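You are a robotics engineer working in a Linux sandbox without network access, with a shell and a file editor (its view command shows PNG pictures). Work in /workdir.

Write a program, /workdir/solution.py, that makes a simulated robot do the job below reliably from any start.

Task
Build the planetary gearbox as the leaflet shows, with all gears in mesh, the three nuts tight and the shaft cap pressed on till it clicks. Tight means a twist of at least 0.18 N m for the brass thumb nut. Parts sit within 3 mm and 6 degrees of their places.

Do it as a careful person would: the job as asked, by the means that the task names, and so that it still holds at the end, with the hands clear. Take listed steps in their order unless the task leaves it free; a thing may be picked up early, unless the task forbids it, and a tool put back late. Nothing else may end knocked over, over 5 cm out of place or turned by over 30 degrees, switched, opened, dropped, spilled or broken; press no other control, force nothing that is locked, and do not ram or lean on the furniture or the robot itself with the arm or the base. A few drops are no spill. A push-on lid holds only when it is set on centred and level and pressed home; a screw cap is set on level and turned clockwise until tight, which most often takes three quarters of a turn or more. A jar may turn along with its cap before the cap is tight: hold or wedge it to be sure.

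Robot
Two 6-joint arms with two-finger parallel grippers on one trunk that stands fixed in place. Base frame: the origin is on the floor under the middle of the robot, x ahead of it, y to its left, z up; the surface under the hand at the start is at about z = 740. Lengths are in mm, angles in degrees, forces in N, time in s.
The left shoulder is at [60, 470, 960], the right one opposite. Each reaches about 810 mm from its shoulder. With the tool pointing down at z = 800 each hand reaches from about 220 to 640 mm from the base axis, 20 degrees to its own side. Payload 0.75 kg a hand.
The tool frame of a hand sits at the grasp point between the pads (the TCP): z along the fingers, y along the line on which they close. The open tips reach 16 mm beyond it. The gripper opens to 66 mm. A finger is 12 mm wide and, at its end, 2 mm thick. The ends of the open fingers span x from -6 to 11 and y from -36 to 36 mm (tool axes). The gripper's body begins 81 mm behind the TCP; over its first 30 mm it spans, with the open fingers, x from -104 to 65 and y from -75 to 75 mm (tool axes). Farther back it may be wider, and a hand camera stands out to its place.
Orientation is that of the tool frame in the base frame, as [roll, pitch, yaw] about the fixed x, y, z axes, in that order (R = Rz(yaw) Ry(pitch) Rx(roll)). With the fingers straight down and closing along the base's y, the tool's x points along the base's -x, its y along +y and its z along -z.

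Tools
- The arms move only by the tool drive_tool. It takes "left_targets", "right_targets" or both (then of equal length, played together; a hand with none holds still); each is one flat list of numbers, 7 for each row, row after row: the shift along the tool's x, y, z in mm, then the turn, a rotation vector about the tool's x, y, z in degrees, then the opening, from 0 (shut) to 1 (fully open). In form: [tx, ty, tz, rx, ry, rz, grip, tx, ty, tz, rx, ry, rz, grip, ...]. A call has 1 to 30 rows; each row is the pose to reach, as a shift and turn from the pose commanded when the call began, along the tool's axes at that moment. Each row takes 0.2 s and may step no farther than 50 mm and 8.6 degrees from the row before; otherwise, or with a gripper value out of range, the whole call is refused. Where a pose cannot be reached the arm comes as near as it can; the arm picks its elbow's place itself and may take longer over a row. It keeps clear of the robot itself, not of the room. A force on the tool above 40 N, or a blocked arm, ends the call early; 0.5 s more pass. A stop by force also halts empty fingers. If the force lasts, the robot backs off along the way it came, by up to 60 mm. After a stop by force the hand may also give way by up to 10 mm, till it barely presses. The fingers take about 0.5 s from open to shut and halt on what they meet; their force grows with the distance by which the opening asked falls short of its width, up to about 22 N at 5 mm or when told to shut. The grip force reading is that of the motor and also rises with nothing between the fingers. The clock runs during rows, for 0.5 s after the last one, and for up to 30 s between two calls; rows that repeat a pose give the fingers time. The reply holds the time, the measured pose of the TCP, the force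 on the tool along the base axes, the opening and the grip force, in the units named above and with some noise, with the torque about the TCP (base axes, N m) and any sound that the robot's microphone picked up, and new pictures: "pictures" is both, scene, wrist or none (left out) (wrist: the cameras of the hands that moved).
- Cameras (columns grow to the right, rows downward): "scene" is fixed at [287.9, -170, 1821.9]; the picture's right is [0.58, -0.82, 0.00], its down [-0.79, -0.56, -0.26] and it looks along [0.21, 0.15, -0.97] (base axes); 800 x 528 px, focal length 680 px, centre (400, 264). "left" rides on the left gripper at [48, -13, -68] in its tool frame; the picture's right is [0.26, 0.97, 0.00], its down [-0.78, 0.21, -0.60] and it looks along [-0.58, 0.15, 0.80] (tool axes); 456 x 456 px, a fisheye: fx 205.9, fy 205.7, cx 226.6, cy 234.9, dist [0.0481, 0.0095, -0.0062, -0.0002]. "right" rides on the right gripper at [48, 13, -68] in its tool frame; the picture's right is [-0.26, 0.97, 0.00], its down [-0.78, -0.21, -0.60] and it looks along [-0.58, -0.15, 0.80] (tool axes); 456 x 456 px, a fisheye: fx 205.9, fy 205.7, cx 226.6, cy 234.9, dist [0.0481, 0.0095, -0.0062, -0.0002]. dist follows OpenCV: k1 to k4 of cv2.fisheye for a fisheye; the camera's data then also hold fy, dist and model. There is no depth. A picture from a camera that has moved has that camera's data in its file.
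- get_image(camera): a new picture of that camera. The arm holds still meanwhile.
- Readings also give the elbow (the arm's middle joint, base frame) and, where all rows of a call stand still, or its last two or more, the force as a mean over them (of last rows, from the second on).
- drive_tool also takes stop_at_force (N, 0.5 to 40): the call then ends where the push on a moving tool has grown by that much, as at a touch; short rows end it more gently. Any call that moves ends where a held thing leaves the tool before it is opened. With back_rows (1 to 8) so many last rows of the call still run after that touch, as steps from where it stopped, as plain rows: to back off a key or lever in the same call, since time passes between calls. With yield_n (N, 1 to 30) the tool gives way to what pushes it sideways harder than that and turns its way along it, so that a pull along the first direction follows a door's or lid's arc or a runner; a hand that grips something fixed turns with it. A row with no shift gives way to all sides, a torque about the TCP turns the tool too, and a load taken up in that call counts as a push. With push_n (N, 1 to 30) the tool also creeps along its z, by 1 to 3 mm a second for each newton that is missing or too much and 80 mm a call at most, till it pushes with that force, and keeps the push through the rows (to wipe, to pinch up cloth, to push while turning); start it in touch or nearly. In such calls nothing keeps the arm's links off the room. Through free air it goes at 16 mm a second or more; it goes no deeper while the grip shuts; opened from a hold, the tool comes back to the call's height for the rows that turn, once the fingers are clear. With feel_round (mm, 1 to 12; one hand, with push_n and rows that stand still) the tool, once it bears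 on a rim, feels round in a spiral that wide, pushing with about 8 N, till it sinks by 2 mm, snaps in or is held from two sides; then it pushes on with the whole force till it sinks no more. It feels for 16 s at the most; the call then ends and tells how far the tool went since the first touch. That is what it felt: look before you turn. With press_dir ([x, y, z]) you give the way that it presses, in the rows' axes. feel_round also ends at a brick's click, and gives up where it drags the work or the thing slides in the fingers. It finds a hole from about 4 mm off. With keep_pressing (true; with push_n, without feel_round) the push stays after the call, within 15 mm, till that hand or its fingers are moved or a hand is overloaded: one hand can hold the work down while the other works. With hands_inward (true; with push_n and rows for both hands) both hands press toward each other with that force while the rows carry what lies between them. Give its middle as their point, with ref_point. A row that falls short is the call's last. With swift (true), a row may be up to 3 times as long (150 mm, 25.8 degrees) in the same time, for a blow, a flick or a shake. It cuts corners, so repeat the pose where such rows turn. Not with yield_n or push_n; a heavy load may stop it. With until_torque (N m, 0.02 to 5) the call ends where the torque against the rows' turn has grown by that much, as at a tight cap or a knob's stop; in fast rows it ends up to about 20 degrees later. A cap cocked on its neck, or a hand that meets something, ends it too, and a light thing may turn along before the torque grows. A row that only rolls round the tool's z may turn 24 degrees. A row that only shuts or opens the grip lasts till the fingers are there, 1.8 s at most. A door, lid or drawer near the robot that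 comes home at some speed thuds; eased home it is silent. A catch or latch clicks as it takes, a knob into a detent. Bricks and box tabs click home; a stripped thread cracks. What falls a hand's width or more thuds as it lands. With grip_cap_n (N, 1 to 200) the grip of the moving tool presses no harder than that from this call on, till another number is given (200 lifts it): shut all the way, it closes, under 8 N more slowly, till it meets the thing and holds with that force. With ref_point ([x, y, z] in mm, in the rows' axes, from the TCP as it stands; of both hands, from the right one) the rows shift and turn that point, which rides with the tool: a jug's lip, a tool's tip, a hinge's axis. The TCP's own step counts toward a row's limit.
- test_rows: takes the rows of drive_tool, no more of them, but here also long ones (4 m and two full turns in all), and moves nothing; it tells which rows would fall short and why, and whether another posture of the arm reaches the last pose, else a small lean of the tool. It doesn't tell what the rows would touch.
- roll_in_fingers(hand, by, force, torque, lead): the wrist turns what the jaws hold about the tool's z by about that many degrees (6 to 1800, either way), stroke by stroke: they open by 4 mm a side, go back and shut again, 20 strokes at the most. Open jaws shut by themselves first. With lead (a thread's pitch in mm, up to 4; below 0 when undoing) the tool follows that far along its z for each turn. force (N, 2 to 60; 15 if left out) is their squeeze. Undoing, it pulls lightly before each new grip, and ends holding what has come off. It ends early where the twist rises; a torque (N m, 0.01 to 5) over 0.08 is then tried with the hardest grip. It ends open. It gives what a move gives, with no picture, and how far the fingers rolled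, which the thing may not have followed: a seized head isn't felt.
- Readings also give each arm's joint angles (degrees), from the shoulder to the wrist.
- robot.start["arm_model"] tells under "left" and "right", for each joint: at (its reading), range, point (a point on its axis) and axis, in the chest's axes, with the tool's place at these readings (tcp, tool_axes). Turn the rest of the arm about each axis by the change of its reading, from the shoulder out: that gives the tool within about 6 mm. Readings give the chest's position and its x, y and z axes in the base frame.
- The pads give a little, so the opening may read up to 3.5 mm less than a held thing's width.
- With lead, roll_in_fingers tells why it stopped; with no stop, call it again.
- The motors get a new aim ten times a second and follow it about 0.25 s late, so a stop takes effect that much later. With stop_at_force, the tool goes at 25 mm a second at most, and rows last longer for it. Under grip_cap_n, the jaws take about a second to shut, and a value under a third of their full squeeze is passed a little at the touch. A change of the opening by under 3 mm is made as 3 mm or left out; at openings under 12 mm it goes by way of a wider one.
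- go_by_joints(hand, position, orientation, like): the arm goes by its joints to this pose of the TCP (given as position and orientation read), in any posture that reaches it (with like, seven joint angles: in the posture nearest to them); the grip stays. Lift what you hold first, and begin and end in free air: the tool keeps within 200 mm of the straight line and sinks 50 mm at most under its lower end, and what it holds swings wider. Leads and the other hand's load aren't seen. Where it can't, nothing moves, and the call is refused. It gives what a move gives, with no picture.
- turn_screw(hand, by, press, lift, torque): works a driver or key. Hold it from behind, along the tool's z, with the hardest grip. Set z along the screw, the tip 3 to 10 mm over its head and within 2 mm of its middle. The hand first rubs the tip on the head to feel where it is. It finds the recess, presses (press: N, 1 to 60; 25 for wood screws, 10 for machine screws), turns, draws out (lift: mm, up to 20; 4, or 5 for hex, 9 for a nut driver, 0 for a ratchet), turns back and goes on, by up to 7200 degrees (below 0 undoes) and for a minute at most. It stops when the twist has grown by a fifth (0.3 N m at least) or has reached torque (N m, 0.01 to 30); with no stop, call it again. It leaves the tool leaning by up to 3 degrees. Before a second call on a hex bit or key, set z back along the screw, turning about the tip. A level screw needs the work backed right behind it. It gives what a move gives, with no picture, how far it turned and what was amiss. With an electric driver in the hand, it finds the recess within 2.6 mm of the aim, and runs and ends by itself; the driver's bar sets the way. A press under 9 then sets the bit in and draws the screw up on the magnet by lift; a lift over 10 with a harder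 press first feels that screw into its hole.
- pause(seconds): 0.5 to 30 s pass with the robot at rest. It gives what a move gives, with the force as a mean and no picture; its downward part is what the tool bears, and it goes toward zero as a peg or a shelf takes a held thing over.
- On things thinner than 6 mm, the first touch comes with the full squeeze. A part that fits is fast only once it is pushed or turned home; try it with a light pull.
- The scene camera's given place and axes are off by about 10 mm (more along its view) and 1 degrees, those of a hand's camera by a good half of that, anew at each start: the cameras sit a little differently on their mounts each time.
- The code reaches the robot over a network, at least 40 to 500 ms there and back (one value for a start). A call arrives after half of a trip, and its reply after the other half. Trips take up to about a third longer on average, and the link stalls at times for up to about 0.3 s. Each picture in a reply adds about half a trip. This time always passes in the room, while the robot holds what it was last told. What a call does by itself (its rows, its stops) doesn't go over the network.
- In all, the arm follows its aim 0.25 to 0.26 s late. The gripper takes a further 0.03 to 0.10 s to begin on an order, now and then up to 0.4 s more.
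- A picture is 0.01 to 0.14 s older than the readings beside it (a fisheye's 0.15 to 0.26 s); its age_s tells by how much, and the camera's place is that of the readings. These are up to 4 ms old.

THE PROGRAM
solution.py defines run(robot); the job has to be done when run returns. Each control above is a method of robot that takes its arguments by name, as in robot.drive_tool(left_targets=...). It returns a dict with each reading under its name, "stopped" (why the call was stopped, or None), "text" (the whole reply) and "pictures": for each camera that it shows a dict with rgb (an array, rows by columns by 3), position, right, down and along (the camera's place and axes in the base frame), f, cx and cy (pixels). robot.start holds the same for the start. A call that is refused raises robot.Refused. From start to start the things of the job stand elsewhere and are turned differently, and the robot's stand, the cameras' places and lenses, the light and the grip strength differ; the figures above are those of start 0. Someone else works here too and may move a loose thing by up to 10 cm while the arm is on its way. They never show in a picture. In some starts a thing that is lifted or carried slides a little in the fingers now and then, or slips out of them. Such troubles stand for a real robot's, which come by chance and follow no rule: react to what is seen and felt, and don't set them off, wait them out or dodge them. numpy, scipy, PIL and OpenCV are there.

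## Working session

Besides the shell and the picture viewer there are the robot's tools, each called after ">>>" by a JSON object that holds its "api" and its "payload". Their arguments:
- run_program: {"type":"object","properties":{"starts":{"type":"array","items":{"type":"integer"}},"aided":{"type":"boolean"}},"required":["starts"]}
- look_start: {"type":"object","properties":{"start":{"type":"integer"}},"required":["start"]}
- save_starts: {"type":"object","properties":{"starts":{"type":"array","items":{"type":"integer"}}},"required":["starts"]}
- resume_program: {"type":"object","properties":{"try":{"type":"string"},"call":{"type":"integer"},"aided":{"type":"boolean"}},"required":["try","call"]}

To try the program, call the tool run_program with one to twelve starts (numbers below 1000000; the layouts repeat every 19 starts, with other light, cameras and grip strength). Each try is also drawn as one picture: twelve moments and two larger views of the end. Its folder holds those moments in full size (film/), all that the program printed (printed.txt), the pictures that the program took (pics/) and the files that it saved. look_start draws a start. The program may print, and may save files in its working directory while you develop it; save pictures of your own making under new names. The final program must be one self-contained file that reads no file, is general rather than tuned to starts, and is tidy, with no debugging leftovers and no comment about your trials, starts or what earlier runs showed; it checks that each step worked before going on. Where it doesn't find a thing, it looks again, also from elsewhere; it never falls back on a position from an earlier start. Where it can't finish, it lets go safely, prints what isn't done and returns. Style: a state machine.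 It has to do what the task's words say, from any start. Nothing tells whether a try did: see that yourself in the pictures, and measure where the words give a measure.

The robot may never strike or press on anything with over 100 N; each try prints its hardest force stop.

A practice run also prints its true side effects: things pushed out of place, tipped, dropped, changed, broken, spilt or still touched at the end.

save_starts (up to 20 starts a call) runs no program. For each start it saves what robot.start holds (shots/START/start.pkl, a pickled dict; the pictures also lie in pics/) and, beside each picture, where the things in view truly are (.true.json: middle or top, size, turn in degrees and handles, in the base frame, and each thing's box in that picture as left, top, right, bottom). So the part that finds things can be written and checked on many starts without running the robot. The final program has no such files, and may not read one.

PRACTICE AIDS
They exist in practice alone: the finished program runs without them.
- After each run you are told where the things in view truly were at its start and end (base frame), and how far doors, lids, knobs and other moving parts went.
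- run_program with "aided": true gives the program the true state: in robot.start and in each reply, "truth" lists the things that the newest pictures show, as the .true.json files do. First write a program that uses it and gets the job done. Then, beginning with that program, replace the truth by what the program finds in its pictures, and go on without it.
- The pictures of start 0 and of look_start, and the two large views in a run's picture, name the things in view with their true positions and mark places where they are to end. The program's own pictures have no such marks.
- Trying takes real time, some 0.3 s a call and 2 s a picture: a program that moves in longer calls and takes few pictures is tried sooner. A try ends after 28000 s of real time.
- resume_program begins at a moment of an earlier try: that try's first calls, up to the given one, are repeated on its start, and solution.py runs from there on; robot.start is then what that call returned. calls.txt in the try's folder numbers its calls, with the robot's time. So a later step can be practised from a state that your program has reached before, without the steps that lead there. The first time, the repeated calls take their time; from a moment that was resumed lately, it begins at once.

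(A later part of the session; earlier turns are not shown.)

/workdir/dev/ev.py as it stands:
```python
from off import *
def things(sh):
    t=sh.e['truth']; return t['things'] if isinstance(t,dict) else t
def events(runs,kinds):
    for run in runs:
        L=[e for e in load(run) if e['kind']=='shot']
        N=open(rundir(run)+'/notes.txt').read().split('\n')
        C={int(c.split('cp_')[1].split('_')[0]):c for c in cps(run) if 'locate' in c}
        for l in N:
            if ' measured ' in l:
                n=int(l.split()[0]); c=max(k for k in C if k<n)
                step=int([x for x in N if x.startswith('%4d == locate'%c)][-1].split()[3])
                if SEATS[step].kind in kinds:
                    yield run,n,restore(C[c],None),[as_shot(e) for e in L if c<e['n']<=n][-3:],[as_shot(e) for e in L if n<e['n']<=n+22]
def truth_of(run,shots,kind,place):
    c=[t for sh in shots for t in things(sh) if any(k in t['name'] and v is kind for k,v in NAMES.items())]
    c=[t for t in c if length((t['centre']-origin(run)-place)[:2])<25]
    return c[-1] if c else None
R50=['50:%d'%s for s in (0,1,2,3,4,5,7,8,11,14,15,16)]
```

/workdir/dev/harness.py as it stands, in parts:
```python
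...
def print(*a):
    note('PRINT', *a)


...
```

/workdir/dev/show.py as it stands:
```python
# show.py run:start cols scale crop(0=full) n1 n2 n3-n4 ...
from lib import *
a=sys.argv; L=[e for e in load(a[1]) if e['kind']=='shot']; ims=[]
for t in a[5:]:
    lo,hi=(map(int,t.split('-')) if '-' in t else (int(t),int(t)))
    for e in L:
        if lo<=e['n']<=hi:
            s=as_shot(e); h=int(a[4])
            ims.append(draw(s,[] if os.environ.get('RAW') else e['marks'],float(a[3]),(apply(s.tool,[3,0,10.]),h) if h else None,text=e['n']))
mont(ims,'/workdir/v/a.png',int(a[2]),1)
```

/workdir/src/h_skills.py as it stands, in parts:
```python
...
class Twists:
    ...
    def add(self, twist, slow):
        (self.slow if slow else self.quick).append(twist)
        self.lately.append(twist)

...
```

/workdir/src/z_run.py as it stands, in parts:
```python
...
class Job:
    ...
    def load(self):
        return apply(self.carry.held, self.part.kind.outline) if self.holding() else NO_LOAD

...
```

```bash
cd /workdir/dev; cat tn.py; python3 tn.py 58:74 | tail -40 | cut -c1-160;  python3 tn.py 58:109 | tail -30 | cut -c1-160
```

```text
from ev import *
import re,sys
def nut_tracks(run):
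    L=load(run); N=open(rundir(run)+'/notes.txt').read().split('\n')
    T=[(int(l.split()[0]),int(l.split()[3])) for l in N if '== tighten' in l]
    A={int(l.split()[3]):int(l.split()[0]) for l in N if '== advance' in l}
    tw=[(int(l.split()[0]),float(l.split(']')[2].split()[1]),float(l.split(']')[2].split()[0])) for l in N if ' stroke [' in l]
    rows={e['n']:len(e['k'].get('left_targets',e['k'].get('right_targets',[])))//7 for e in L if e['kind']=='call'}
    out={}
    for step in (13,14,15):
        ts=[n for n,s in T if s==step]
        if not ts: continue
        lo,hi=ts[0],A.get(step,99999)+8
        tr=[]
        for e in L:
            if e['kind']=='shot' and lo<e['n']<=hi:
                th=things(e) if not isinstance(e['truth'],(list,dict)) else (e['truth']['things'] if isinstance(e['truth'],dict) else e['truth'])
                cov=[t for t in th if 'cover' in t['name']]; sun=[t for t in th if 'sun' in t['name']]
                if not cov or not sun: continue
                c=np.array(sun[0]['centre'][:2]); ang=(60,180,300)[step-13]+wrap(cov[0]['yaw']+90,120)
                nuts=[t for t in th if 'nut' in t['name'] and t['centre'][2]>800 and abs(wrap(heading(np.array(t['centre'][:2])-c)-ang,360))<40]
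                if nuts: tr.append((e['n'],nuts[0]['yaw']-cov[0]['yaw'],nuts[0]['centre'][2],cov[0]['yaw'],c))
        out[step]=tr,[(n,t,g,rows[n]) for n,t,g in tw if lo<n<=hi]
    return out
if __name__=='__main__':
  for run in sys.argv[1:]:
    for step,(tr,tw) in nut_tracks(run).items():
        if not tr: continue
        print(run,step,'base turned',tr[-1][3]-tr[0][3],'moved',(tr[-1][4]-tr[0][4]))
        s=''
        for a,b in zip(tr,tr[1:]):
            k=[x for x in tw if a[0]<x[0]<=b[0]]
            if not k: continue
            d=(a[1]-b[1]+20)%360-20
            if d>85 and k[-1][1]<.2 and b[2]>809: s+='%d '%d; continue
            s+='| %d° z%d %s'%(d,b[2],' '.join(('%d' if x[3]<20 else 's%d')%round(100*x[1]) for x in k))+' '
        print('   ',s)
58:74 13 base turned 1.0 moved [-8. -3.]
    89 166 172 166 175 174 164 167 171 175 165 | 171° z809 7 12 8 8 | 163° z809 11 6 7 11 | 25° z809 23 20 s2 s8 | 0° z809 31 24 | 1° z809 s28 s20 | 1° z809 s23
58:74 14 base turned 0.0 moved [0. 0.]
    
58:74 15 base turned 0.0 moved [0. 0.]
    
58:109 13 base turned 0.0 moved [2. 4.]
    | 84° z815 10 12 169 165 167 167 167 166 165 169 166 164 169 | 164° z809 7 9 10 6 | 66° z809 12 31 27 s31 | 1° z809 s26 s29 | 2° z809 s26 s25 | 1° z809 s18 
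58:109 14 base turned 0.0 moved [0. 0.]
    
58:109 15 base turned 0.0 moved [0. 0.]
    
```

```bash
cd /workdir/dev; python3 show.py 58:111 3 1.1 0 1115 1116 1117 1118 1120 1124
```

```text
(no output)
```

View /workdir/v/a.png

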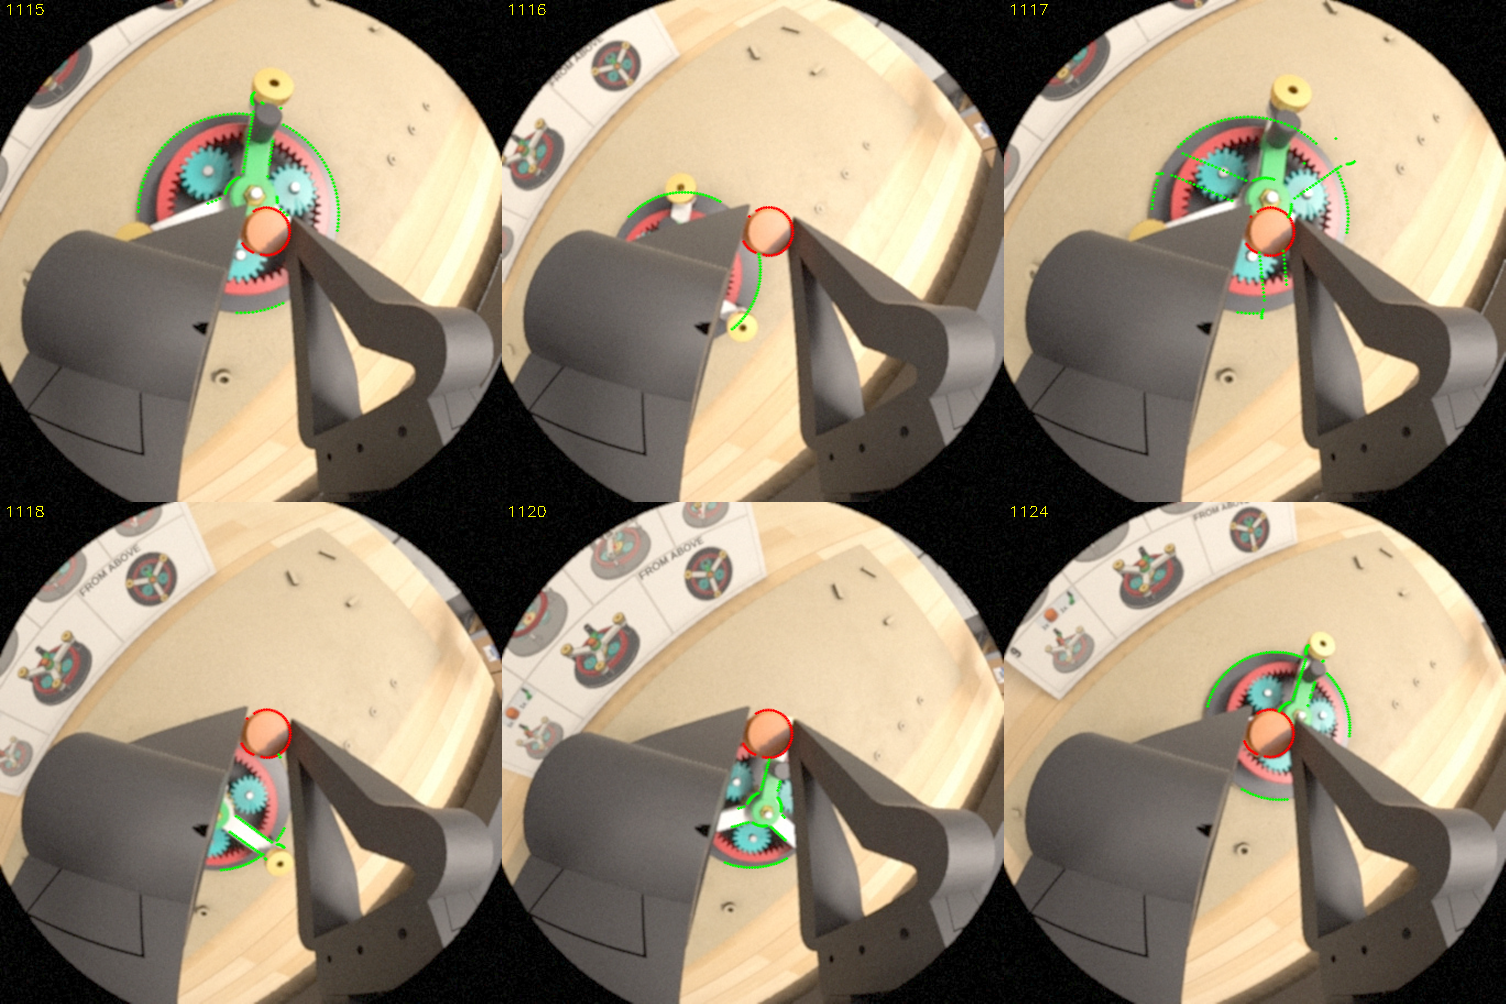

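```bash
cd /workdir/dev; for s in 74 109 102 99 111 113 95 96 100 103 106 44; do python3 tn.py 58:$s | grep '|' | sed 's/^.*\(| [0-9]*° z809\)/\1/;' >/dev/null; python3 tn.py 58:$s | grep '|' | grep -o '| [0-9]*° z809.*' | sed "s/^/$s /" | cut -c1-420; done; cd ..; for s in 74 109 102 99 111 113 95 96 100 103 106 44; do python3 - <<EOF
import pickle,numpy as np
L=pickle.load(open('runs/058_start$s/log.pkl','rb'))
g=[(e['r']['left_grasp_force'],e['r']['right_grasp_force']) for e in L if e['kind']=='call']
print($s,np.percentile(np.array(g),99,axis=0))
EOF
done
```

```text
74 | 171° z809 7 12 8 8 | 163° z809 11 6 7 11 | 25° z809 23 20 s2 s8 | 0° z809 31 24 | 1° z809 s28 s20 | 1° z809 s23 s24 | 1° z809 s15 | 1° z809 s19 s18 | 1° z809 s15 s12 | 1° z809 s7 s9 | 0° z809 17 13 | 1° z809 s6 s16 | 1° z809 s7 17 s17 s17 | 0° z809 s19 s9 
109 | 164° z809 7 9 10 6 | 66° z809 12 31 27 s31 | 1° z809 s26 s29 | 2° z809 s26 s25 | 1° z809 s18 s23 | 2° z809 s19 s18 | 1° z809 s8 s16 | 1° z809 15 18 | 1° z809 s17 s11 | 2° z809 s17 s17 | 0° z809 s8 23 s24 s23 | 1° z809 s19 s20 
99 | 136° z809 8 11 5 6 | 137° z809 9 9 3 6 | 37° z809 19 12 13 s11 | 1° z809 10 11 9 14 | 1° z809 12 6 4 3 | 1° z809 3 8 13 16 | 1° z809 13 8 9 14 | 2° z809 20 16 s18 s25 | 2° z809 s16 s21 | 1° z809 s17 s12 | 1° z809 s29 s23 | 1° z809 s25 s29 | 1° z809 s27 
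111 | 166° z809 12 5 8 5 | 58° z809 22 21 s15 s18 | 2° z809 s21 s24 | 1° z809 s25 s27 | 2° z809 s24 s28 | 1° z809 s31 
96 | 135° z809 5 2 10 8 | 135° z809 11 11 10 14 | 59° z809 14 25 s21 s27 | 3° z809 s27 s29 | 2° z809 s29 s24 | 2° z809 s29 s29 
100 | 167° z809 5 7 6 0 | 53° z809 18 29 s23 s26 | 2° z809 s29 s30 | 3° z809 s40 s29 | 2° z809 s36 s33 
103 | 164° z809 2 6 10 5 | 59° z809 21 21 s32 s35 | 3° z809 s34 s38 | 2° z809 s38 s37 | 1° z809 s40 s40 
74 [21.548 21.4  ]
109 [33.6 33.3]
102 [33.6 33.4]
99 [33.6 33.5]
111 [33.6 33.2]
113 [33.5 33.5]
95 [26.6 26.5]
96 [33.6 33.3]
100 [33.699 33.399]
103 [33.5 33.4]
106 [33.6 33.4]
44 [32.5 32.6]
```

```bash
cd /workdir; f(){ echo "--- $1"; awk -v a=$2 -v b=$3 '$1>=a && $1<=b' runs/058_start$1/notes.txt | grep -E '==|!!|result|lowered|search|measured|sighted' | cut -c1-${4:-170}; }; f 106 480 520; f 111 448 490; f 111 535 575; f 109 680 740 110; f 99 375 400 110
```

```text
--- 106
 481 == hover 11 left t 1044.4
 484 == insert 11 left t 1053.4
 490   lowered to 2.4 owed 0.6: 9.7(0.7 -1.0) 6.9(0.6 -1.3) 4.6(1.0 -1.2) 2.4(-0.1 0.2)
 492 == check 11 left t 1063.3
 495   result [-2.49 -1.07  6.63] lean 6.39 yaw -32.33 0.85 799
 495 !! it does not sit right
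 495 == take 11 left t 1072.2
 506 == hover 11 left t 1100.1
 510 == insert 11 left t 1115.2
--- 111
 458   lowered to 5.8 owed 12.0: 11.9(1.5 0.4) 11.2(1.6 2.2) 10.9(0.2 3.6) J 10.3(2.1 2.3) J 10.3(2.1 1.5) J 9.9(0.5 2.3) J 9.8(0.2 1.9) J 9.3(0.9 0.9) J 9.3(1.4 0.2) J 8
 460 == check 10 left t 869.1
 463   result [ 1.51 -2.38  5.67] lean 5.96 yaw -32.66 0.73 288
 463 !! it does not sit right
 463 == take 10 left t 877.1
 472 == hover 10 left t 891.1
 475 == insert 10 left t 898.5
--- 111
 544   lowered to 2.0 owed 2.7: 15.2(0.0 -0.7) 15.0(-0.3 -0.3) 13.9(-0.2 -0.4) 12.1(-0.0 -0.4) 10.0(-0.7 0.4) 8.9(-0.6 0.6) J 6.4(1.5 -1.8) 4.1(1.2 -1.3) 3.2(-1.0 0.9) 3.
 546 == check 11 left t 1030.4
 549   result [0.68 1.12 6.45] lean 6.17 yaw -14.29 0.89 826
 549 !! it does not sit right
 549 == take 11 left t 1037.5
 559 == hover 11 left t 1053.4
 562 == insert 11 left t 1060.2
--- 109
 681   result [-0.37  0.21 -0.24] lean 0.16 yaw 60.01 0.65 592
 681 == advance 12 left t 1155.8
 681 == choose 13 left t 1155.8
 681 == locate 13 left t 1155.8
 685   sighted 0.19 [-210.  -322.     5.5]
 685 !! it is not where it was
 685 == search 13 left t 1173.2
 689   search 0.49@-156,-256 0.22@-258,-294 0.22@-260,-242
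 689 == locate 13 right t 1184.8
 693   sighted 0.2 [-210.  -282.     5.5]
 693 !! it is not where it was
 693 == search 13 left t 1196.1
 697   search 0.47@-156,-256 0.23@-268,-246 0.22@-254,-300
 697 == locate 13 right t 1207.8
 701   sighted 0.24 [-156.  -252.     5.5]
 701   measured [-156.62 -254.55   -5.68] lean 0.0 yaw -0.52 0.72 163
 701 == locate 13 left t 1219.3
 705   sighted 0.62 [-158.62 -258.55    5.5 ]
 705   measured [-158.43 -255.22   -3.06] lean 0.0 yaw 0.0 0.93 232
 705 == take 13 right t 1237.0
 715 == lay_down 13 right t 1258.0
 727 == locate 13 right t 1271.2
 735   sighted 0.51 [ -64.75 -189.59    5.5 ]
 735 !! it has been moved
 735 == locate 13 left t 1305.0
 738   sighted 0.6 [ -64.75 -191.59    5.5 ]
 738   measured [ -63.25 -192.71    3.33] lean 0.0 yaw -0.01 0.77 202
 738 == take 13 left t 1310.8
--- 99
 377   result [ 0.3  -0.42 -0.21] lean 0.12 yaw -73.49 0.94 376
 377 == advance 8 left t 873.7
 377 == choose 9 left t 873.7
 377 == locate 9 left t 873.7
 382   sighted 0.31 [-192.   204.     5.5]
 382   measured [-191.85  199.71   -2.14] lean 0.0 yaw 14.99 0.37 142
 382 !! its edges do not show clearly
 382 == search 9 left t 897.0
 385   search 0.70@-238,180
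 385 == locate 9 left t 907.3
 388   sighted 0.67 [-240.   182.     5.5]
 388   measured [-239.41  178.95   -5.  ] lean 0.0 yaw -4.61 0.94 371
 388 == take 9 left t 915.7
 397 == hover 9 left t 932.8
 400 == insert 9 left t 941.1
```

```bash
cd /workdir; cat src/f_survey.py; cat src/e_plan.py
```

```text
# --------------------------------------------------------------------------------------
# Finding loose parts by their colours, and measuring them by their edges
# --------------------------------------------------------------------------------------
class Look:
    """The inner and outer radius of a part's top face, and the run of tints that it takes on, with their spread."""

    def __init__(self, inner, outer, spread, *tints):
        self.inner, self.outer, self.spread = inner, outer, spread
        self.tints = np.float32(np.vstack([np.linspace(first, second, 5) for first, second in zip(tints, tints[1:])]))

    def likeness(self, tints):
        flat = tints.reshape(-1, 3).T
        apart = ((self.tints ** 2).sum(1)[:, None] - 2 * self.tints @ flat).min(0) + (flat ** 2).sum(0)
        return np.exp(-apart / self.spread ** 2).reshape(tints.shape[:-1])


LOOKS = {COVER: Look(9, 17, 0.13, (-0.11, 0.24, 0.01), (-0.11, 0.25, 0.14)),
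         RING: Look(54, 63, 0.3, (0.65, 0.2, -0.2), (1.1, 0.2, -0.27)),
         CRANK: Look(7, 13, 0.35, (-0.8, -0.42, 0.06), (-1.5, -0.52, -0.05)),
         SUN: Look(8, 17, 0.22, (0.05, -0.78, 0.03), (0.07, -1.25, 0.0)),
         PLANET: Look(6, 17, 0.3, (-0.6, 0.24, 0.06), (-1.35, 0.25, 0.0)),
         BEARING: Look(5.5, 10, 0.16, (-0.2, 0.47, -0.03), (-0.37, 0.72, -0.15)),
         CAP: Look(0, 8.0, 0.12, (0.27, -0.03, 0.02), (0.48, -0.55, -0.07), (0.48, -0.3, -0.2), (0.36, -0.2, -0.06)),
         NUT: Look(4.5, 12, 0.13, (0.1, -0.55, -0.08), (0.0, -0.35, 0.07), (-0.12, -0.12, 0.16), (-0.13, 0.22, 0.19)),
         DOWEL: Look(0, 3.5, 0.11, (-0.09, 0.21, -0.08), (-0.11, 0.26, 0.14))}
LOOKS_LIKE = {NUT: SUN, CAP: RING, DOWEL: BEARING}
WORKTOP = Look(0, 0, 0.17, (0.0, 0.0, -0.25), (0.0, 0.0, 0.0), (0.07, -0.05, 0.08), (0.0, 0.03, 0.12))
SEARCH_STEP = 2.0


def mean_in(image, inner, outer):
    """At each point of a search grid, the mean between two radii."""
    apart = np.linalg.norm(level_grid(ORIGIN, SEARCH_STEP * np.ceil(outer / SEARCH_STEP), SEARCH_STEP), axis=-1)
    kernel = np.float32((apart >= inner) & (apart <= outer))
    return cv2.filter2D(image, -1, kernel / kernel.sum(), borderType=cv2.BORDER_CONSTANT)


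def room_on(grid, drums):
    """How far each point of a search grid is from the nearest drum."""
    clear = np.ones(grid.shape[:2], np.uint8)
    for x, y, _, radius in drums:
        middle = np.round(((x, y) - grid[0, 0, :2]) / SEARCH_STEP)
        cv2.circle(clear, (int(middle[0]), int(middle[1])), round(radius / SEARCH_STEP), 0, -1)
    return SEARCH_STEP * np.minimum(cv2.distanceTransform(clear, cv2.DIST_L2, 5), 200)


def views_of(grid, shots):
    """For each picture that shows some of a level grid: the picture, that window of the grid, its pixels and their weights."""
    for shot in shots:
        window = tuple(slice(*np.searchsorted(line, (middle - 300, middle + 300)))
                       for line, middle in ((grid[:, 0, 1], shot.eye[1]), (grid[0, :, 0], shot.eye[0])))
        if grid[window].size:
            pixels = shot.pixels(grid[window])
            nearness = np.exp(-(np.linalg.norm(grid[window] - shot.eye, axis=-1) / 240) ** 3)
            yield shot, window, pixels, np.float32(nearness * (sample(shot.free, pixels) > 3))


def sight(kind, shots, middle, reach, known, taken):
    """(score, rough frame) of what looks like this kind of part on the floor round the middle, the best first.

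    It should have bare worktop or known drums around it, and lie clear of the taken drums.
    """
    look = LOOKS[kind]
    grid = level_grid(middle + kind.depth * UP, reach, SEARCH_STEP)
    total, weights = np.zeros(grid.shape[:2]), np.full(grid.shape[:2], 0.08)
    room, unknown = room_on(grid, taken), room_on(grid, known) > 0
    for shot, window, pixels, nearness in views_of(grid, shots):
        seen, tints = np.float32(nearness > 0), sample(shot.tint, pixels)
        likeness = look.likeness(tints)
        strange = np.maximum(1.5 * likeness, (1 - WORKTOP.likeness(tints)) * unknown[window])
        face, face_seen = (mean_in(image, look.inner, look.outer) for image in (likeness * seen, seen))
        around, around_seen = (mean_in(image, look.outer + 7, look.outer + 13) for image in (strange * seen, seen))
        score = face / (face_seen + 0.05) * np.clip(1 - around / (around_seen + 0.05), 0, 1)
        weight = face_seen ** 3 * cv2.dilate(nearness, np.ones((5, 5)))
        total[window] += weight * (score + cv2.dilate(score, np.ones((5, 5)))) / 2
        weights[window] += weight
    score = cv2.GaussianBlur(total / weights, (0, 0), 1.0)
    if kind is not RING:
        score *= (room > min(look.outer, 6)) * np.clip(room / (look.outer + 12), 0.6, 1)
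    found = []
    while len(found) < 8 and score.max() > 0.12:
        place = grid[np.unravel_index(score.argmax(), score.shape)]
        share, frame = rough_frame(kind, shots, place)
        found.append((score.max() * share, frame))
        score[np.linalg.norm(grid - place, axis=-1) < 2 * look.outer + 6] = 0
    return sorted(found, key=lambda pair: -pair[0])


def rough_frame(kind, shots, place):
    """A level frame at the place, turned so that the part's arms lie on its colour, and the share of them that does."""
    if kind.period < 60:
        return 1.0, pose(place)
    bulk = np.array(kind.shape.bulk)
    arms = bulk[(bulk[:, 2] == 0) & bulk[:, :2].any(1), :3]
    frames = [pose(place, about_z(angle)) for angle in np.arange(0.0, kind.period, 3.0)]
    points = np.array([apply(frame, arms) for frame in frames])
    weights = np.array([shot.sees(points) / length(shot.eye - place) ** 4 for shot in shots]) + 1e-16
    likeness = [LOOKS[kind].likeness(sample(shot.tint, shot.pixels(points))) for shot in shots]
    shares = ndimage.gaussian_filter1d(np.average(likeness, 0, weights).mean(1), 2.0, mode="wrap")
    return shares.max(), frames[shares.argmax()]


def mosaic(shots, grid, values, unseen):
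    """At each point of a search grid, the mean of values(picture, pixels) over the pictures that show it."""
    total, weights = np.full(grid.shape[:2], 0.05 * unseen), np.full(grid.shape[:2], 0.05)
    for shot, window, pixels, nearness in views_of(grid, shots):
        weight = cv2.erode(nearness, np.ones((5, 5))) ** 2
        total[window] += weight * values(shot, pixels)
        weights[window] += weight
    return total / weights


def roughness(shot, pixels):
    """How much a picture shows at these pixels of a search grid besides bare worktop."""
    soft = cv2.GaussianBlur(shot.tint, (0, 0), 0.9) * np.float32((2.0, 2.0, 3.3))
    lines = np.linalg.norm(soft - cv2.GaussianBlur(soft, (0, 0), 2.2), axis=-1) / 0.035
    return mean_in(np.clip(np.maximum(sample(lines, pixels), 2 - 3 * WORKTOP.likeness(sample(shot.tint, pixels))), 0, 2), 0, 5)


def board_edges(shots, grid):
    """Drums along the inside of the board's edges: the first long lines round the base where the tint changes."""
    redness = mosaic(shots, grid, lambda shot, pixels: sample(shot.tint, pixels) @ (1.0, -0.3, 0.0), 0.0)
    middle, ends = len(grid) // 2, []
    for image, reach in ((redness, 150), (redness.T, 60)):
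        steps = abs(ndimage.gaussian_filter1d(image[middle - reach:middle + reach], 1.2, axis=1, order=1))
        steps = np.quantile(steps, 0.2, axis=0)
        for side in (-1, 1):
            outward = steps[middle::side]
            ends.append(side * (SEARCH_STEP * np.argmax(outward > 0.45 * outward.max()) - 12))
    corners = grid[middle, middle] + [(ends[i], ends[j], 0) for i, j in ((0, 2), (1, 2), (1, 3), (0, 3), (0, 2))]
    middles = np.vstack([np.linspace(first, second, int(length(second - first) / 10) + 2) for first, second in zip(corners, corners[1:])])
    return np.c_[middles, np.full(len(middles), 15.0)]


def hex_turn(shot, top):
    """By how many teeth the flats of the sun's hexagon are turned from the x of its top's frame, in a picture from above."""
    flats = np.arange(0.0, 360.0, 60.0) + np.array([[0.0], [20.0], [40.0]])
    outline = toward(flats) + np.linspace(-0.5, 0.5, 7)[:, None, None, None] * toward(flats + 90)
    shifts = level_grid(ORIGIN, 2.1, 0.3).reshape(-1, 1, 1, 1, 3)
    inside, outside = (sample(shot.plane("yellow"), shot.pixels(apply(top, shifts + radius * outline))) for radius in (5.3, 6.5))
    return (inside - outside).mean((1, 3)).max(0).argmax()


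RESTING_TILTS = {SUN: (26,), PLANET: (16,), RING: (7,), BEARING: (18,), NUT: (18, 36), CAP: (28, 90)}


def best_fit(shots, kind, starts, others, tilt=5.0, reaches=(6, 4, 3, 2, 1.5)):
    """The fit from these starting poses that matches the most edges."""
    spread = (0.01, 0.01, 5, 4, 4, 4) if kind is DOWEL else (tilt, tilt, 5, 4, 4, 4)
    return best_of(fit_shape(shots, kind.shape, frame, spread, reaches, others) for frame in starts)


def tooth_phases(kind, frame):
    return [spun(frame, angle) for angle in (np.arange(3) * kind.period / 3 if 0 < kind.period < 60 else [0.0])]


def measure(kind, shots, rough, others):
    """A loose part's pose from close views, the last of them from above, however it is tilted."""
    ray = (shots[-1].eye - rough[:3, 3]) / (shots[-1].eye - rough[:3, 3])[2]
    fit = best_fit(shots, kind, [frame for rise in (-7, 0, 6) for frame in tooth_phases(kind, shifted(rough, rise * ray))], others)
    if fit.share < 0.8 and kind in RESTING_TILTS:
        starts = [frame for tilt in RESTING_TILTS[kind] for axis in toward(np.arange(0.0, 360.0, 60 if tilt < 30 else 30))
                  for rise in (-6, 1) for frame in tooth_phases(kind, pose(
                      rough[:3, 3] + (rise - kind.depth / 3) * ray, turn(tilt * axis) @ rough[:3, :3]) @ pose(kind.depth / 3 * UP))]
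        fit = best_of((fit, best_fit(shots, kind, starts, others)))
    if fit.share < 0.65:
        starts = [frame for shift in 3 * toward(np.arange(0.0, 360.0, 45.0)) for frame in tooth_phases(kind, shifted(fit.frame, shift))]
        fit = best_of((fit, best_fit(shots, kind, starts, others)))
    fit = best_fit(shots, kind, tooth_phases(kind, fit.frame), others, reaches=(3, 2, 1.5))
    level = fit_shape(shots, kind.shape, levelled(fit.frame), (0.01, 0.01, 5, 4, 4, 4), (3, 2, 1.5), others)
    return level if lean_of(fit.frame) < 140 / kind.radius and level.count > 0.8 * fit.count else fit


# --------------------------------------------------------------------------------------
# Choosing hands, holds and places
# --------------------------------------------------------------------------------------
TAKING_ROOM, LEAVING_ROOM = 14.0, 7.0
RELAY_COST, NO_WAY_COST = 5.0, 40.0
FIRST_TURN, STROKE_GAP = 36.0, 42.0


class Carry:
    """A way to carry a part: the hand, its hold, where the part is to go, and whether that is only a place on the way."""

    def __init__(self, hand, hold, goal, cost):
        self.hand, self.hold, self.goal, self.cost = hand, hold, goal, cost
        self.held = self.taken = inverse(hold.tool)
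        self.relay, self.source = False, None


def turned_goals(frame, period):
    """All poses in which a part that looks the same after this turn fills the frame."""
    return np.array([spun(frame, angle) for angle in np.arange(0.0, 359.0, period or 4.0)])


def posture(hand, tools):
    """What these poses cost: the arm's strain, an unhandy lean, a camera below the fingers, a slanting grip."""
    lean = np.degrees(np.arccos(np.clip(-tools[..., 2, 2], -1, 1)))
    return (hand.strain(tools) + ((lean - 36) / 17) ** 2 + (2.5 * np.maximum(0.25 - tools[..., 2, 0], 0)) ** 2
            + (tools[..., 2, 1] / 0.17) ** 2)


def crowding(tool, gap, drums, floor=TABLE):
    """What it costs that the gripper comes this near to the drums and the floor."""
    fingers, body = (apply(tool, points) for points in gripper_points(round(gap)))
    room = min(fingers[:, 2].min() - floor + 5, body[:, 2].min() - min(BOARD, floor + 4) - 2, clearance(fingers, drums),
               clearance(fingers + 10 * UP, drums) - 3, clearance(body, drums) - 4)
    return 8.0 / room if room > 1.0 else 16.0 - 8.0 * room if room > -1.5 else np.inf


def ways_to_take(hand, part, drums):
    """(cost, hold) for the different ways in which this hand can take a part, the best first."""
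    kind, kept = part.kind, {}
    floor = min(BOARD, apply(part.frame, kind.outline)[:, 2].min())
    drums, tools = np.vstack([drums, part.drums]), part.frame @ kind.tools
    costs = posture(hand, tools) + [hold.cost for hold in kind.holds] + sum(10 * (tools[:, :3, 1] @ line) ** 8 for line in part.failed_grips)
    sides = np.sign(hand.joints_for(tools)[:, 5])
    for index in np.argsort(costs)[:(costs < NO_WAY_COST).sum()]:
        hold = kind.holds[index]
        group = sides[index], hold.lean, hold.width, round(hold.azimuth % kind.period if kind.period else 0)
        least = kept.get(group, (np.inf,))[0]
        if costs[index] + 0.6 < least:
            cost = costs[index] + crowding(tools[index], hold.width + TAKING_ROOM, drums, floor)
            if cost < least:
                kept[group] = cost, hold
    return sorted(kept.values(), key=lambda way: way[0])


def way_to_leave(hand, tool, width, goals, drums, side, twist=0.0, limit=NO_WAY_COST):
    """The cost and the goal at which a part is best let go, given the tool's pose in the part's frame.

    With twist, the hand must be able to turn the part on by that much.
    """
    ends = [goals @ pose(axes=about_z(angle)) @ tool for angle in {0.0, -twist}]
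    sides = [np.sign(hand.joints_for(tools)[:, 5]) for tools in ends]
    costs = np.mean([posture(hand, tools) for tools in ends], 0) + 2.5 * (sides[0] != side)
    costs[sides[0] != sides[-1]] = np.inf
    best = limit, None
    for index in np.argsort(costs):
        if costs[index] + 0.3 >= best[0]:
            break
        cost = costs[index] + max(crowding(tools[index], width + LEAVING_ROOM, drums) for tools in ends)
        if cost < best[0]:
            best = cost, goals[index]
    return best


def best_carry(takings, part, goals, drums, twist=0.0, limit=NO_WAY_COST, seating=True):
    """The best way to bring a part to one of the goals, or None. takings holds each hand's ways to take it."""
    best = None
    for hand, ways in takings.items():
        for cost, hold in ways:
            cost += seating * hold.wobble
            if cost >= limit:
                continue
            side = np.sign(hand.joints_for(part.frame @ hold.tool)[5])
            rest, goal = way_to_leave(hand, hold.tool, hold.width, goals, drums, side, twist, limit - cost)
            if goal is not None:
                best, limit = Carry(hand, hold, goal, cost + rest), cost + rest
    return best


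def resting_poses(part, spot):
    """Poses in which a part can be laid down at a spot, each with all the poses that look like it."""
    kind = part.kind
    upright = [pose(spot + kind.depth * UP, about_z(angle)) for angle in np.arange(0.0, max(kind.period, 1), 30.0)]
    poses = [turned_goals(frame, kind.period if kind.period > 60 else 0) for frame in upright]
    if lean_of(part.frame) > 55:
        poses += [[pose(spot + kind.radius * UP, about_z(angle) @ part.frame[:3, :3]) @ pose(kind.depth / 2 * UP)]
                  for angle in np.arange(0.0, 360.0, 30.0)]
    return [np.array(frames) for frames in poses]


def plan_carry(hands, part, goals, drums, twist, rests):
    """The best way to bring a part to a goal, or to a resting pose from which the rest of the way is easier."""
    takings = {hand: ways_to_take(hand, part, drums) for hand in hands}
    best = best_carry(takings, part, goals, drums, twist)
    least = min([ways[0][0] for ways in takings.values() if ways], default=np.inf) + RELAY_COST + 3
    for frames in rests:
        limit = best.cost if best else 2 * NO_WAY_COST
        if limit < least:
            break
        first = best_carry(takings, part, frames, drums, limit=min(NO_WAY_COST, limit - RELAY_COST - 2), seating=False)
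        if first:
            resting = Part(part.kind, frames[0])
            second = best_carry({hand: ways_to_take(hand, resting, drums) for hand in hands}, resting, goals, drums, twist)
            first.cost += RELAY_COST + (second.cost if second else NO_WAY_COST + length(resting.place) / 20)
            if first.cost < limit:
                best, first.relay = first, True
    return best


def nut_tool(top, azimuth, lean):
    return pose(top) @ Hold(-6.5 * UP, azimuth, lean, 0.0).tool


def plan_strokes(hand, top, drums):
    """(cost, lean, first azimuth, last azimuth) of the best clockwise swing of this hand about a nut."""
    best = np.inf, None, None, None
    azimuths = hand.bearing_to(top) + np.arange(110.0, -111.0, -2.0)
    for lean in LEANS:
        tools = np.array([nut_tool(top, azimuth, lean) for azimuth in azimuths])
        costs = posture(hand, tools)
        for index in np.flatnonzero(np.isfinite(costs)):
            costs[index] += crowding(tools[index], STROKE_GAP + 4, drums)
        costs[np.flatnonzero(abs(np.diff(hand.joints_for(tools)[:, 5])) > 90)] = np.inf
        for count in (24, 20, 16, 12):
            worst = np.lib.stride_tricks.sliding_window_view(costs, count).max(1) + 200 / count
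            if worst.min() < best[0]:
                best = worst.min(), lean, azimuths[worst.argmin()], azimuths[worst.argmin() + count - 1]
    return best


def gripper_hull(tool, gap):
    fingers, body = gripper_points(round(gap))
    camera = [(x, y, -62) for x in (35, 65) for y in (-30, 0, 30)]
    return apply(tool, np.vstack([fingers[::5], camera, body, body - 35 * UP, body * (0.5, 0.5, 1) - 80 * UP]))


def plan_touch(hand, spots, drums, others=NO_LOAD):
    """(cost, tool) for pressing with shut fingers on the handiest of these spots, away from the other gripper's points."""
    tools = np.array([pose(spot - axes @ CORNER, axes) for spot in spots for swing in (-55, -35, -18, 18, 35, 55) for lean in LEANS[:-1]
                      for axes in [tool_axes(hand.bearing_to(spot) + swing, lean)]])
    costs, best = hand.strain(tools) + ((1 + tools[:, 2, 2]) / 0.2) ** 2, (np.inf, None)
    for index in np.argsort(costs):
        if costs[index] + 0.3 >= best[0]:
            break
        apart = cdist(gripper_hull(tools[index], 3), others).min(initial=200.0)
        cost = costs[index] + crowding(tools[index], 3, drums) + (60 / (apart - 22) if apart > 24 else np.inf)
        if cost < best[0]:
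            best = cost, tools[index]
    return best
```

```bash
cd /workdir; python3 - <<'EOF'
import glob,re,collections
seen={}
starts=set()
for f in sorted(glob.glob('runs/0[45]*/notes.txt')):
    run=f.split('/')[1]; st=int(run.split('start')[1]); step=None; state=None; mx=0
    for l in open(f):
        m=re.match(r'\s*(\d+) == (\w+) (\d+)',l)
        if m: state,step=m.group(2),int(m.group(3)); mx=max(mx,step)
        if '!!' in l and ('left the tool' in l or 'slipped' in l) and state!='tighten':
            seen.setdefault(st,set()).add((step,state))
    if mx>=10: starts.add(st)
print(len(starts))
for s in sorted(seen): print(s,sorted(seen[s]))
EOF
```

```text
45
1 [(11, 'take')]
41 [(15, 'take')]
44 [(3, 'insert')]
50 [(6, 'hover')]
56 [(12, 'hover')]
60 [(16, 'take')]
109 [(4, 'hover'), (16, 'take')]
```

```bash
cd /workdir; cat src/d_arm.py
```

```text
# --------------------------------------------------------------------------------------
# One arm: its true geometry, its moves and its camera
# --------------------------------------------------------------------------------------
FULL_GAP = 66.0
STILL = np.array([0.015, 0.03, 0.03, 0.08, 0.05, 0.15])
STIFFNESS = np.array([1.4, 4.3, 2.8, 0.45, 1.7, 0.15])
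CROSSING_LEVEL, CROSSING_ROOM = 28.0, 13.0
BODY_FRONT, BODY_TOP = 200.0, 890.0
GRIPPER_CORNERS = np.array([(0, -75, -90, 1), (0, 75, -90, 1), (-104, 0, -96, 1), (0, 0, 0, 1)]).T
NO_LOAD = np.zeros((0, 3))
NO_DRUMS = np.zeros((0, 4))


class Trouble(Exception):
    """A move was stopped, or something is not as the step needs it."""


@functools.lru_cache(None)
def gripper_points(gap):
    """Points on the fingers, then on the underside of the gripper's body, in the tool frame."""
    sections = np.array([(-2, 8, 0, 2, 16), (-22, 18, 5, 25, -36), (-27, 28, 6, 31, -50), (-34, 28, 8, 30, -72)], float)
    depths = np.r_[16:-36:-3.5, -36:-73:-6]
    points = []
    for low, high, inner, outer, z in zip(*(np.interp(-depths, -sections[:, 4], column) for column in sections.T)):
        for x, y in ((low, inner), (low, (inner + outer) / 2), (low, outer), ((low + high) / 2, outer), (high, inner), (high, outer)):
            points += [(x, y + gap / 2, z), (x, -y - gap / 2, z)]
    body = [(x, y, z) for x, z in ((-104, -96), (-92, -90), (-78, -84), (-60, -81), (-45, -81), (-96, -112), (-86, -128))
            for y in (-22, -11, 0, 11, 22)]
    body += [(x, y, -81) for x in (-30, 10) for y in range(-75, 76, 10)] + [(65, y, -81) for y in (-30, -15, 0, 15, 30)]
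    return np.array(points, float), np.array(body, float)


def clearance(points, drums):
    """How near the points come to drums (x, y, top, radius) that stand on the table."""
    low, high = points.min(0), points.max(0)
    near = (drums[:, 2] > low[2] - 40) & (np.maximum(low[:2] - drums[:, :2], drums[:, :2] - high[:2]).max(1) < drums[:, 3] + 40)
    if not near.any():
        return 40.0
    drums = drums[near]
    aside = np.hypot(points[:, :1] - drums[:, 0], points[:, 1:2] - drums[:, 1]) - drums[:, 3]
    above = points[:, 2:] - drums[:, 2]
    return float(np.where((aside > 0) & (above > 0), np.hypot(aside, above), np.maximum(aside, above)).min())


def camera_pose(picture):
    axes = np.array([picture["right"], picture["down"], picture["along"]]).T
    return pose(picture["position"], Rotation.from_matrix(axes).as_matrix())


def shoulder_load(joints):
    """The arm's weight on its shoulder joint, in units of the upper arm's."""
    return np.sin(np.radians(joints[1] + 11)) + 0.85 * np.sin(np.radians(joints[1] + joints[2])) + 0.1


def play_at(joints):
    """How far friction keeps each joint behind its aim."""
    return np.array([0.22, 0.13 + 0.38 * abs(shoulder_load(joints)), 0.55, 0.13, 0.12, 0.26])


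def command_for(aim):
    """The pose to command, so that the arm sags to this aim of its joints."""
    return forward(aim - (0, 0.8 * shoulder_load(aim), 0.6, 0, 0.15, 0))


def row_count(first, second):
    """How many rows it takes from one set of joint angles to another."""
    step = twist_between(forward(first), forward(second))
    return max(length(step[:3]) / 8.0, length(step[3:]) / 47.0, abs(second - first).max() / 14.0)


def still_owed(owed, sent, sunk):
    """How far an arm has been sent down without sinking; below 0 while its play is not used up."""
    return max(owed + sent - sunk, 0.0 if sunk > 1.2 else -np.inf)


def ahead_of(tool):
    """The level direction in which the fingers point."""
    return unit(tool[:3, 2] * (1, 1, 0))


class Hand:
    """Poses are true ones in the frame of the work; joints are as they are read.

    A joint lags behind its aim by its play. slack is the reading less the aim.
    """

    def __init__(self, robot, side):
        self.robot, self.side = robot, side
        self.sign = 1 if side == "left" else -1
        self.given_shoulder = pose((60.0, 470.0 * self.sign, 960.0))
        self.shoulder, self.offsets = self.given_shoulder, np.zeros(6)
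        self.slack, self.opening = np.zeros(6), FULL_GAP
        self.reply = self.joints = self.partner = self.fingers = None
        self.read(robot.start)
        picture = robot.start["pictures"][side]
        self.lens = Lens(picture)
        self.given_mount = self.mount = inverse(self.tool) @ camera_pose(picture)
        self.sightings, self.heard = [], ""

    def read(self, reply):
        self.reply = reply
        axes = Rotation.from_euler("xyz", reply[self.side + "_orientation"], degrees=True).as_matrix()
        self.joints = backward(inverse(self.given_shoulder) @ pose(reply[self.side + "_position"], axes))

    @property
    def aim(self):
        return self.joints - self.slack

    @property
    def tool(self):
        return self.tool_at(self.joints)

    @property
    def gap(self):
        return self.reply[self.side + "_finger_gap"]

    @property
    def lift(self):
        """The upward force on the tool."""
        return self.reply[self.side + "_force"][2]

    @property
    def twist(self):
        """The torque on the tool about the upright."""
        return self.reply[self.side + "_ft_torque"][2]

    @property
    def idle(self):
        """How far the aim can be lowered before the shoulder follows."""
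        return max(0.0, -(self.slack + play_at(self.joints))[1] * jacobian(self.joints)[5, 1] - 2)

    @property
    def side_of_wrist(self):
        return np.sign(self.joints[5])

    def tool_at(self, joints):
        return self.shoulder @ forward(joints + self.offsets)

    def joints_for(self, tool):
        joints = backward(inverse(self.shoulder) @ tool) - self.offsets
        joints[..., 5] = wrap(joints[..., 5])
        return joints

    def strain(self, tools):
        """How ill these poses of the tool suit the arm; infinite where it cannot take them."""
        joints = self.joints_for(tools)
        corners = self.given_shoulder @ inverse(self.shoulder) @ tools @ GRIPPER_CORNERS
        off_body = np.maximum(corners[..., 0, :] - BODY_FRONT, corners[..., 2, :] - BODY_TOP).min(-1)
        room = np.minimum(joint_room(joints), off_body / 2)
        strain = (np.maximum(55 - joints[..., 2], 0) / 16) ** 2 + (np.maximum(28 - joints[..., 4], 0) / 8) ** 2
        strain += (np.maximum(12 - room, 0) / 4.5) ** 2 + (np.maximum(abs(joints[..., 3]) - 50, 0) / 30) ** 2
        strain += (np.maximum(125 - abs(joints[..., 5]), 0) / 60) ** 2
        return np.where(room > 1.5, strain, np.inf)

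    def bearing_to(self, place):
        """The heading from the shoulder to a place."""
        return heading(np.asarray(place)[:2] - self.shoulder[:2, 3])

    def from_robot(self, place):
        """A place of the robot's base frame in the frame of the work."""
        return apply(self.shoulder @ inverse(self.given_shoulder), place)

    def within_reach(self, tool, bend=24.0, dip=70.0):
        """The pose, drawn toward the shoulder till the elbow is bent and the upper arm clear of its stop."""
        inward = -toward(self.bearing_to(tool[:3, 3]))
        for _ in range(150):
            joints = self.joints_for(tool)
            if joints[1] < dip and joints[2] > bend:
                break
            tool = shifted(tool, 3 * inward)
        return tool

    def view_pose(self, place, height, swing=20.0, lean=35.0):
        """A pose above the place with the camera looking down on it, or as near as the arm gets."""
        axes = tool_axes(self.bearing_to(place) - self.sign * swing, lean)
        return self.within_reach(pose((place[0], place[1], height), axes), 28, 63)

    def park_pose(self):
        """Out of the other arm's way, and low enough to pass under what may hang beside the worktop."""
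        place = self.from_robot((360, 430 * self.sign, 922))
        return self.view_pose(place, place[2], lean=30)

    # ----- pictures and calibration

    def shot(self, reply=None):
        picture = (reply or self.robot.get_image(camera=self.side))["pictures"][self.side]
        joints = backward(inverse(self.given_shoulder) @ camera_pose(picture) @ inverse(self.given_mount))
        return self.locate(Shot(picture["rgb"], self.lens, joints, self.gap))

    def locate(self, shot):
        shot.locate(self.tool_at(shot.joints) @ self.mount, self.mount)
        return shot

    def learn(self, shot, fit):
        """Refit shoulder, joint offsets and camera mount to all sightings of the base; return the worst miss."""
        spread = np.linalg.inv(fit.information + 1e-4 * np.eye(6)) + np.diag(np.square([0.1] * 3 + [0.4] * 3))
        self.sightings.append((shot.joints, inverse(shot.camera) @ fit.frame, np.linalg.cholesky(np.linalg.inv(spread)).T))
        finger_weight = np.linalg.cholesky(self.fingers.information + np.diag([2.0] * 3 + [0.01] * 3)).T

        def model(change):
            return (nudged(self.shoulder, change[:6]), self.offsets + np.r_[0, change[6:11]],
                    nudged(self.mount, change[11:]))

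        def misses(change):
            shoulder, offsets, mount = model(change)
            seen = [weight @ own_twist(shoulder @ forward(joints + offsets) @ mount @ base, np.eye(4))
                    for joints, base, weight in self.sightings]
            return np.concatenate([miss / np.sqrt(1 + length(miss) / 6) for miss in seen]
                                  + [shoulder[2, :2] / 0.005, [(shoulder[2, 3] + DISC_LEVEL - 960) / 12], offsets / 2.5,
                                     finger_weight @ twist_between(np.eye(4), self.fingers.frame @ inverse(mount))])
        for _ in range(3):
            now = misses(np.zeros(17))
            slopes = np.array([(misses(0.01 * step) - now) / 0.01 for step in np.eye(17)]).T
            self.shoulder, self.offsets, self.mount = model(-np.linalg.solve(slopes.T @ slopes + 1e-4 * np.eye(17),
                                                                             slopes.T @ now))
        return max(length((self.tool_at(joints) @ self.mount @ base)[:2, 3]) for joints, base, _ in self.sightings)

    # ----- moves

    def send(self, aims, look=False, swift=False):
        """Drive through these aims of the joints. With look, return a picture from the last one."""
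        steps, options = [self.aim], {"swift": True} if swift else {}
        rest = 2 if row_count(self.aim, aims[-1]) < 0.5 else 4
        for aim in list(aims) + [aims[-1]] * rest * look:
            count = row_count(steps[-1], aim) / (3 if swift else 1)
            steps += list(np.linspace(steps[-1], aim, int(count) + 2)[1:])
        for first in range(0, len(steps) - 1, 30):
            start, chunk = inverse(command_for(steps[first])), steps[first + 1:first + 31]
            moves = [start @ command_for(aim) for aim in chunk]
            rows = [float(value) for move in moves for value in (*move[:3, 3], *turn_of(move), self.opening / FULL_GAP)]
            if look and first + 31 >= len(steps):
                options["pictures"] = "wrist"
            reply = self.robot.drive_tool(**{self.side + "_targets": rows}, **options)
            for hand, aim in ((self, chunk[-1]), (self.partner, self.partner.aim)):
                hand.read(reply)
                hand.slack = np.zeros(6) if reply["stopped"] else wrap(hand.joints - aim)
            if "out of reach" in reply["text"]:
                self.slack = np.clip(self.slack, -play_at(self.joints), play_at(self.joints))
            self.heard += " ".join(line for line in reply["text"].split("\n") if line.startswith("heard"))
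            if reply["stopped"]:
                raise Trouble(reply["stopped"].split(";")[0])
        return self.shot(self.reply) if look else None

    def move(self, *tools, pace=25.0, look=False):
        """Go through these poses of the tool in free air, with the play of the joints taken up beforehand."""
        path = [self.joints] + [np.clip(self.joints_for(tool), JOINT_LOW, JOINT_HIGH) for tool in tools]
        aims, lead = [], -self.slack
        for here, goal in zip(path, path[1:]):
            lead = np.where(abs(goal - here) > STILL, np.sign(goal - here) * play_at(goal), lead)
            count = max(row_count(here, goal) * 1.1, length(forward(goal)[:3, 3] - forward(here)[:3, 3]) / pace)
            aims += list(np.linspace(here, goal, int(count) + 2)[1:] + lead)
        shot = self.send(aims, look)
        moved, play = self.joints - path[0], play_at(self.joints)
        nearby = np.where(abs(moved) > 0.6 * play, -np.sign(moved) * play, self.slack)
        self.slack = np.clip(np.where(abs(np.diff(path, axis=0)).sum(0) > 1.5, (self.slack - lead) / 2, nearby), -play, play)
        return shot

    def face_ahead(self):
        """Bring an arm that points outward to the front round what may stand beside the worktop: back, folded, ahead."""
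        if self.sign * self.joints[0] > 15:
            back = np.r_[85.0 * self.sign, self.joints[1:]]
            path = [self.joints, back, *(np.array([waist, -50, 135, 0, 95, back[5]]) for waist in (back[0], 0))]
            self.send(np.vstack([np.linspace(first, second, 20)[1:] for first, second in zip(path, path[1:])]))
            self.slack = np.clip(self.slack, -play_at(self.joints), play_at(self.joints))

    def lifted(self, tool, rise):
        return self.within_reach(raised(tool, rise), 19, 72) if rise else tool

    def is_clear(self, tool, drums, load, slack=0.0):
        placed = apply(tool, np.vstack([*gripper_points(round(self.opening)), load]))
        return placed[:, 2].min() > CROSSING_LEVEL - slack and clearance(placed, drums) > CROSSING_ROOM - slack

    def rise_to_clear(self, tool, drums, load=NO_LOAD):
        """By how much the gripper and its load must be lifted from this pose to be well clear of all drums."""
        return next((rise for rise in range(0, 200, 6) if self.is_clear(self.lifted(tool, rise), drums, load)), 200)

    def travel(self, goal, drums, load=NO_LOAD, look=False):
        """Rise till the gripper and its load clear all drums, cross over and come down to the goal."""
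        tools = self.tool, goal
        rises = [self.rise_to_clear(tool, drums, load) for tool in tools]
        for _ in range(40):
            ends = np.clip(self.joints_for(np.array([self.lifted(*end) for end in zip(tools, rises)])), JOINT_LOW, JOINT_HIGH)
            if all(self.is_clear(self.tool_at(joints), drums, load, 3) for joints in np.linspace(*ends, 2 * int(row_count(*ends)) + 3)):
                break
            rises[int(tools[1][2, 3] + rises[1] < tools[0][2, 3] + rises[0])] += 12
        up, down = ([self.lifted(tool, rise * share) for share in (0, 1 / 3, 2 / 3, 1)] if rise else [tool]
                    for tool, rise in zip(tools, rises))
        return self.move(*up[1:], *down[::-1], pace=40, look=look)

    def peek(self, tool, drums, load=NO_LOAD):
        """A picture from this pose, or from as far above it as is safe."""
        return self.travel(self.lifted(tool, self.rise_to_clear(tool, drums, load)), drums, load, look=True)

    def sweep(self, tools, opening, look=False):
        """Set the fingers, then swing through these poses, of which the first is about the present one."""
        joints = self.joints_for(np.array(tools))
        self.opening = opening
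        steps = np.diff(joints, axis=0)
        aims = joints[1:] + 1.1 * play_at(joints.mean(0)) * np.tanh(50 * steps / abs(steps).max(1, keepdims=True))
        return self.send([self.aim, *aims], look, swift=True)

    def steered(self, point, shift, roll=0.0):
        """An aim that shifts a point of the tool: down by the arm, sideways by the wrist, which has little play."""
        axes = self.tool[:3, :3]
        sway = np.radians(np.cross(axes.T, axes @ (point + (0, 0, WRIST_TO_TCP))))
        tilt = np.linalg.solve(sway[:2, :2].T, shift[:2] - roll * sway[2, :2])
        spin = np.r_[tilt, roll]
        aim = forward(self.aim) @ pose(-WRIST_TO_TCP * UP) @ pose(axes=turn(spin)) @ pose(WRIST_TO_TCP * UP)
        return backward(raised(aim, shift[2] - spin @ sway[:, 2]))

    def glide(self, point, shift, roll=0.0):
        """One small step of a point of the tool."""
        self.send([self.steered(point, shift, roll)])

    def jiggle(self, point, shift, radius, roll, phase):
        """Such a step, with a small circle round its end and a roll to and fro."""
        self.send([self.steered(point, shift + radius * toward(phase + angle), roll * np.sin(np.radians(angle)))
                   for angle in np.arange(60.0, 361.0, 60.0)] + [self.steered(point, shift)])

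    def settle(self, point, spot, beyond=0.0):
        """Let a point of the tool down to the spot, and up to so far beyond it till it bears; return how far above the spot it is."""
        owed = -self.idle
        for _ in range(30):
            miss = spot - apply(self.tool, point)
            near = beyond and miss[2] > -2.5
            if miss[2] > beyond - 0.8 or owed > (3 if near else 9):
                break
            down = float(np.clip(-0.55 * miss[2], 1.6, 5.0))
            self.glide(point, np.r_[0.6 * miss[:2] * (owed < 2), -down])
            above = (apply(self.tool, point) - spot)[2]
            owed = still_owed(owed, down, -miss[2] - above)
            if beyond and not near and above < 2.5:
                owed = min(owed, 1.0)
        return (apply(self.tool, point) - spot)[2]

    def press(self, point, force):
        """Bear straight down with a point of the tool that is in touch."""
        levers = np.degrees(jacobian(self.joints + self.offsets, point)[5]) / 1000
        lead = -force * levers / STIFFNESS
        goal = self.joints + lead + np.sign(lead) * play_at(self.joints) * (abs(lead) > 0.2)
        self.send([(self.aim + goal) / 2, goal, goal])

    def relax(self):
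        """Stop pressing."""
        self.send([self.joints - self.slack / 2, self.joints])

    def grip(self, opening, look=False):
        self.opening = float(np.clip(opening, 0, FULL_GAP))
        return self.send([self.aim], look)
```

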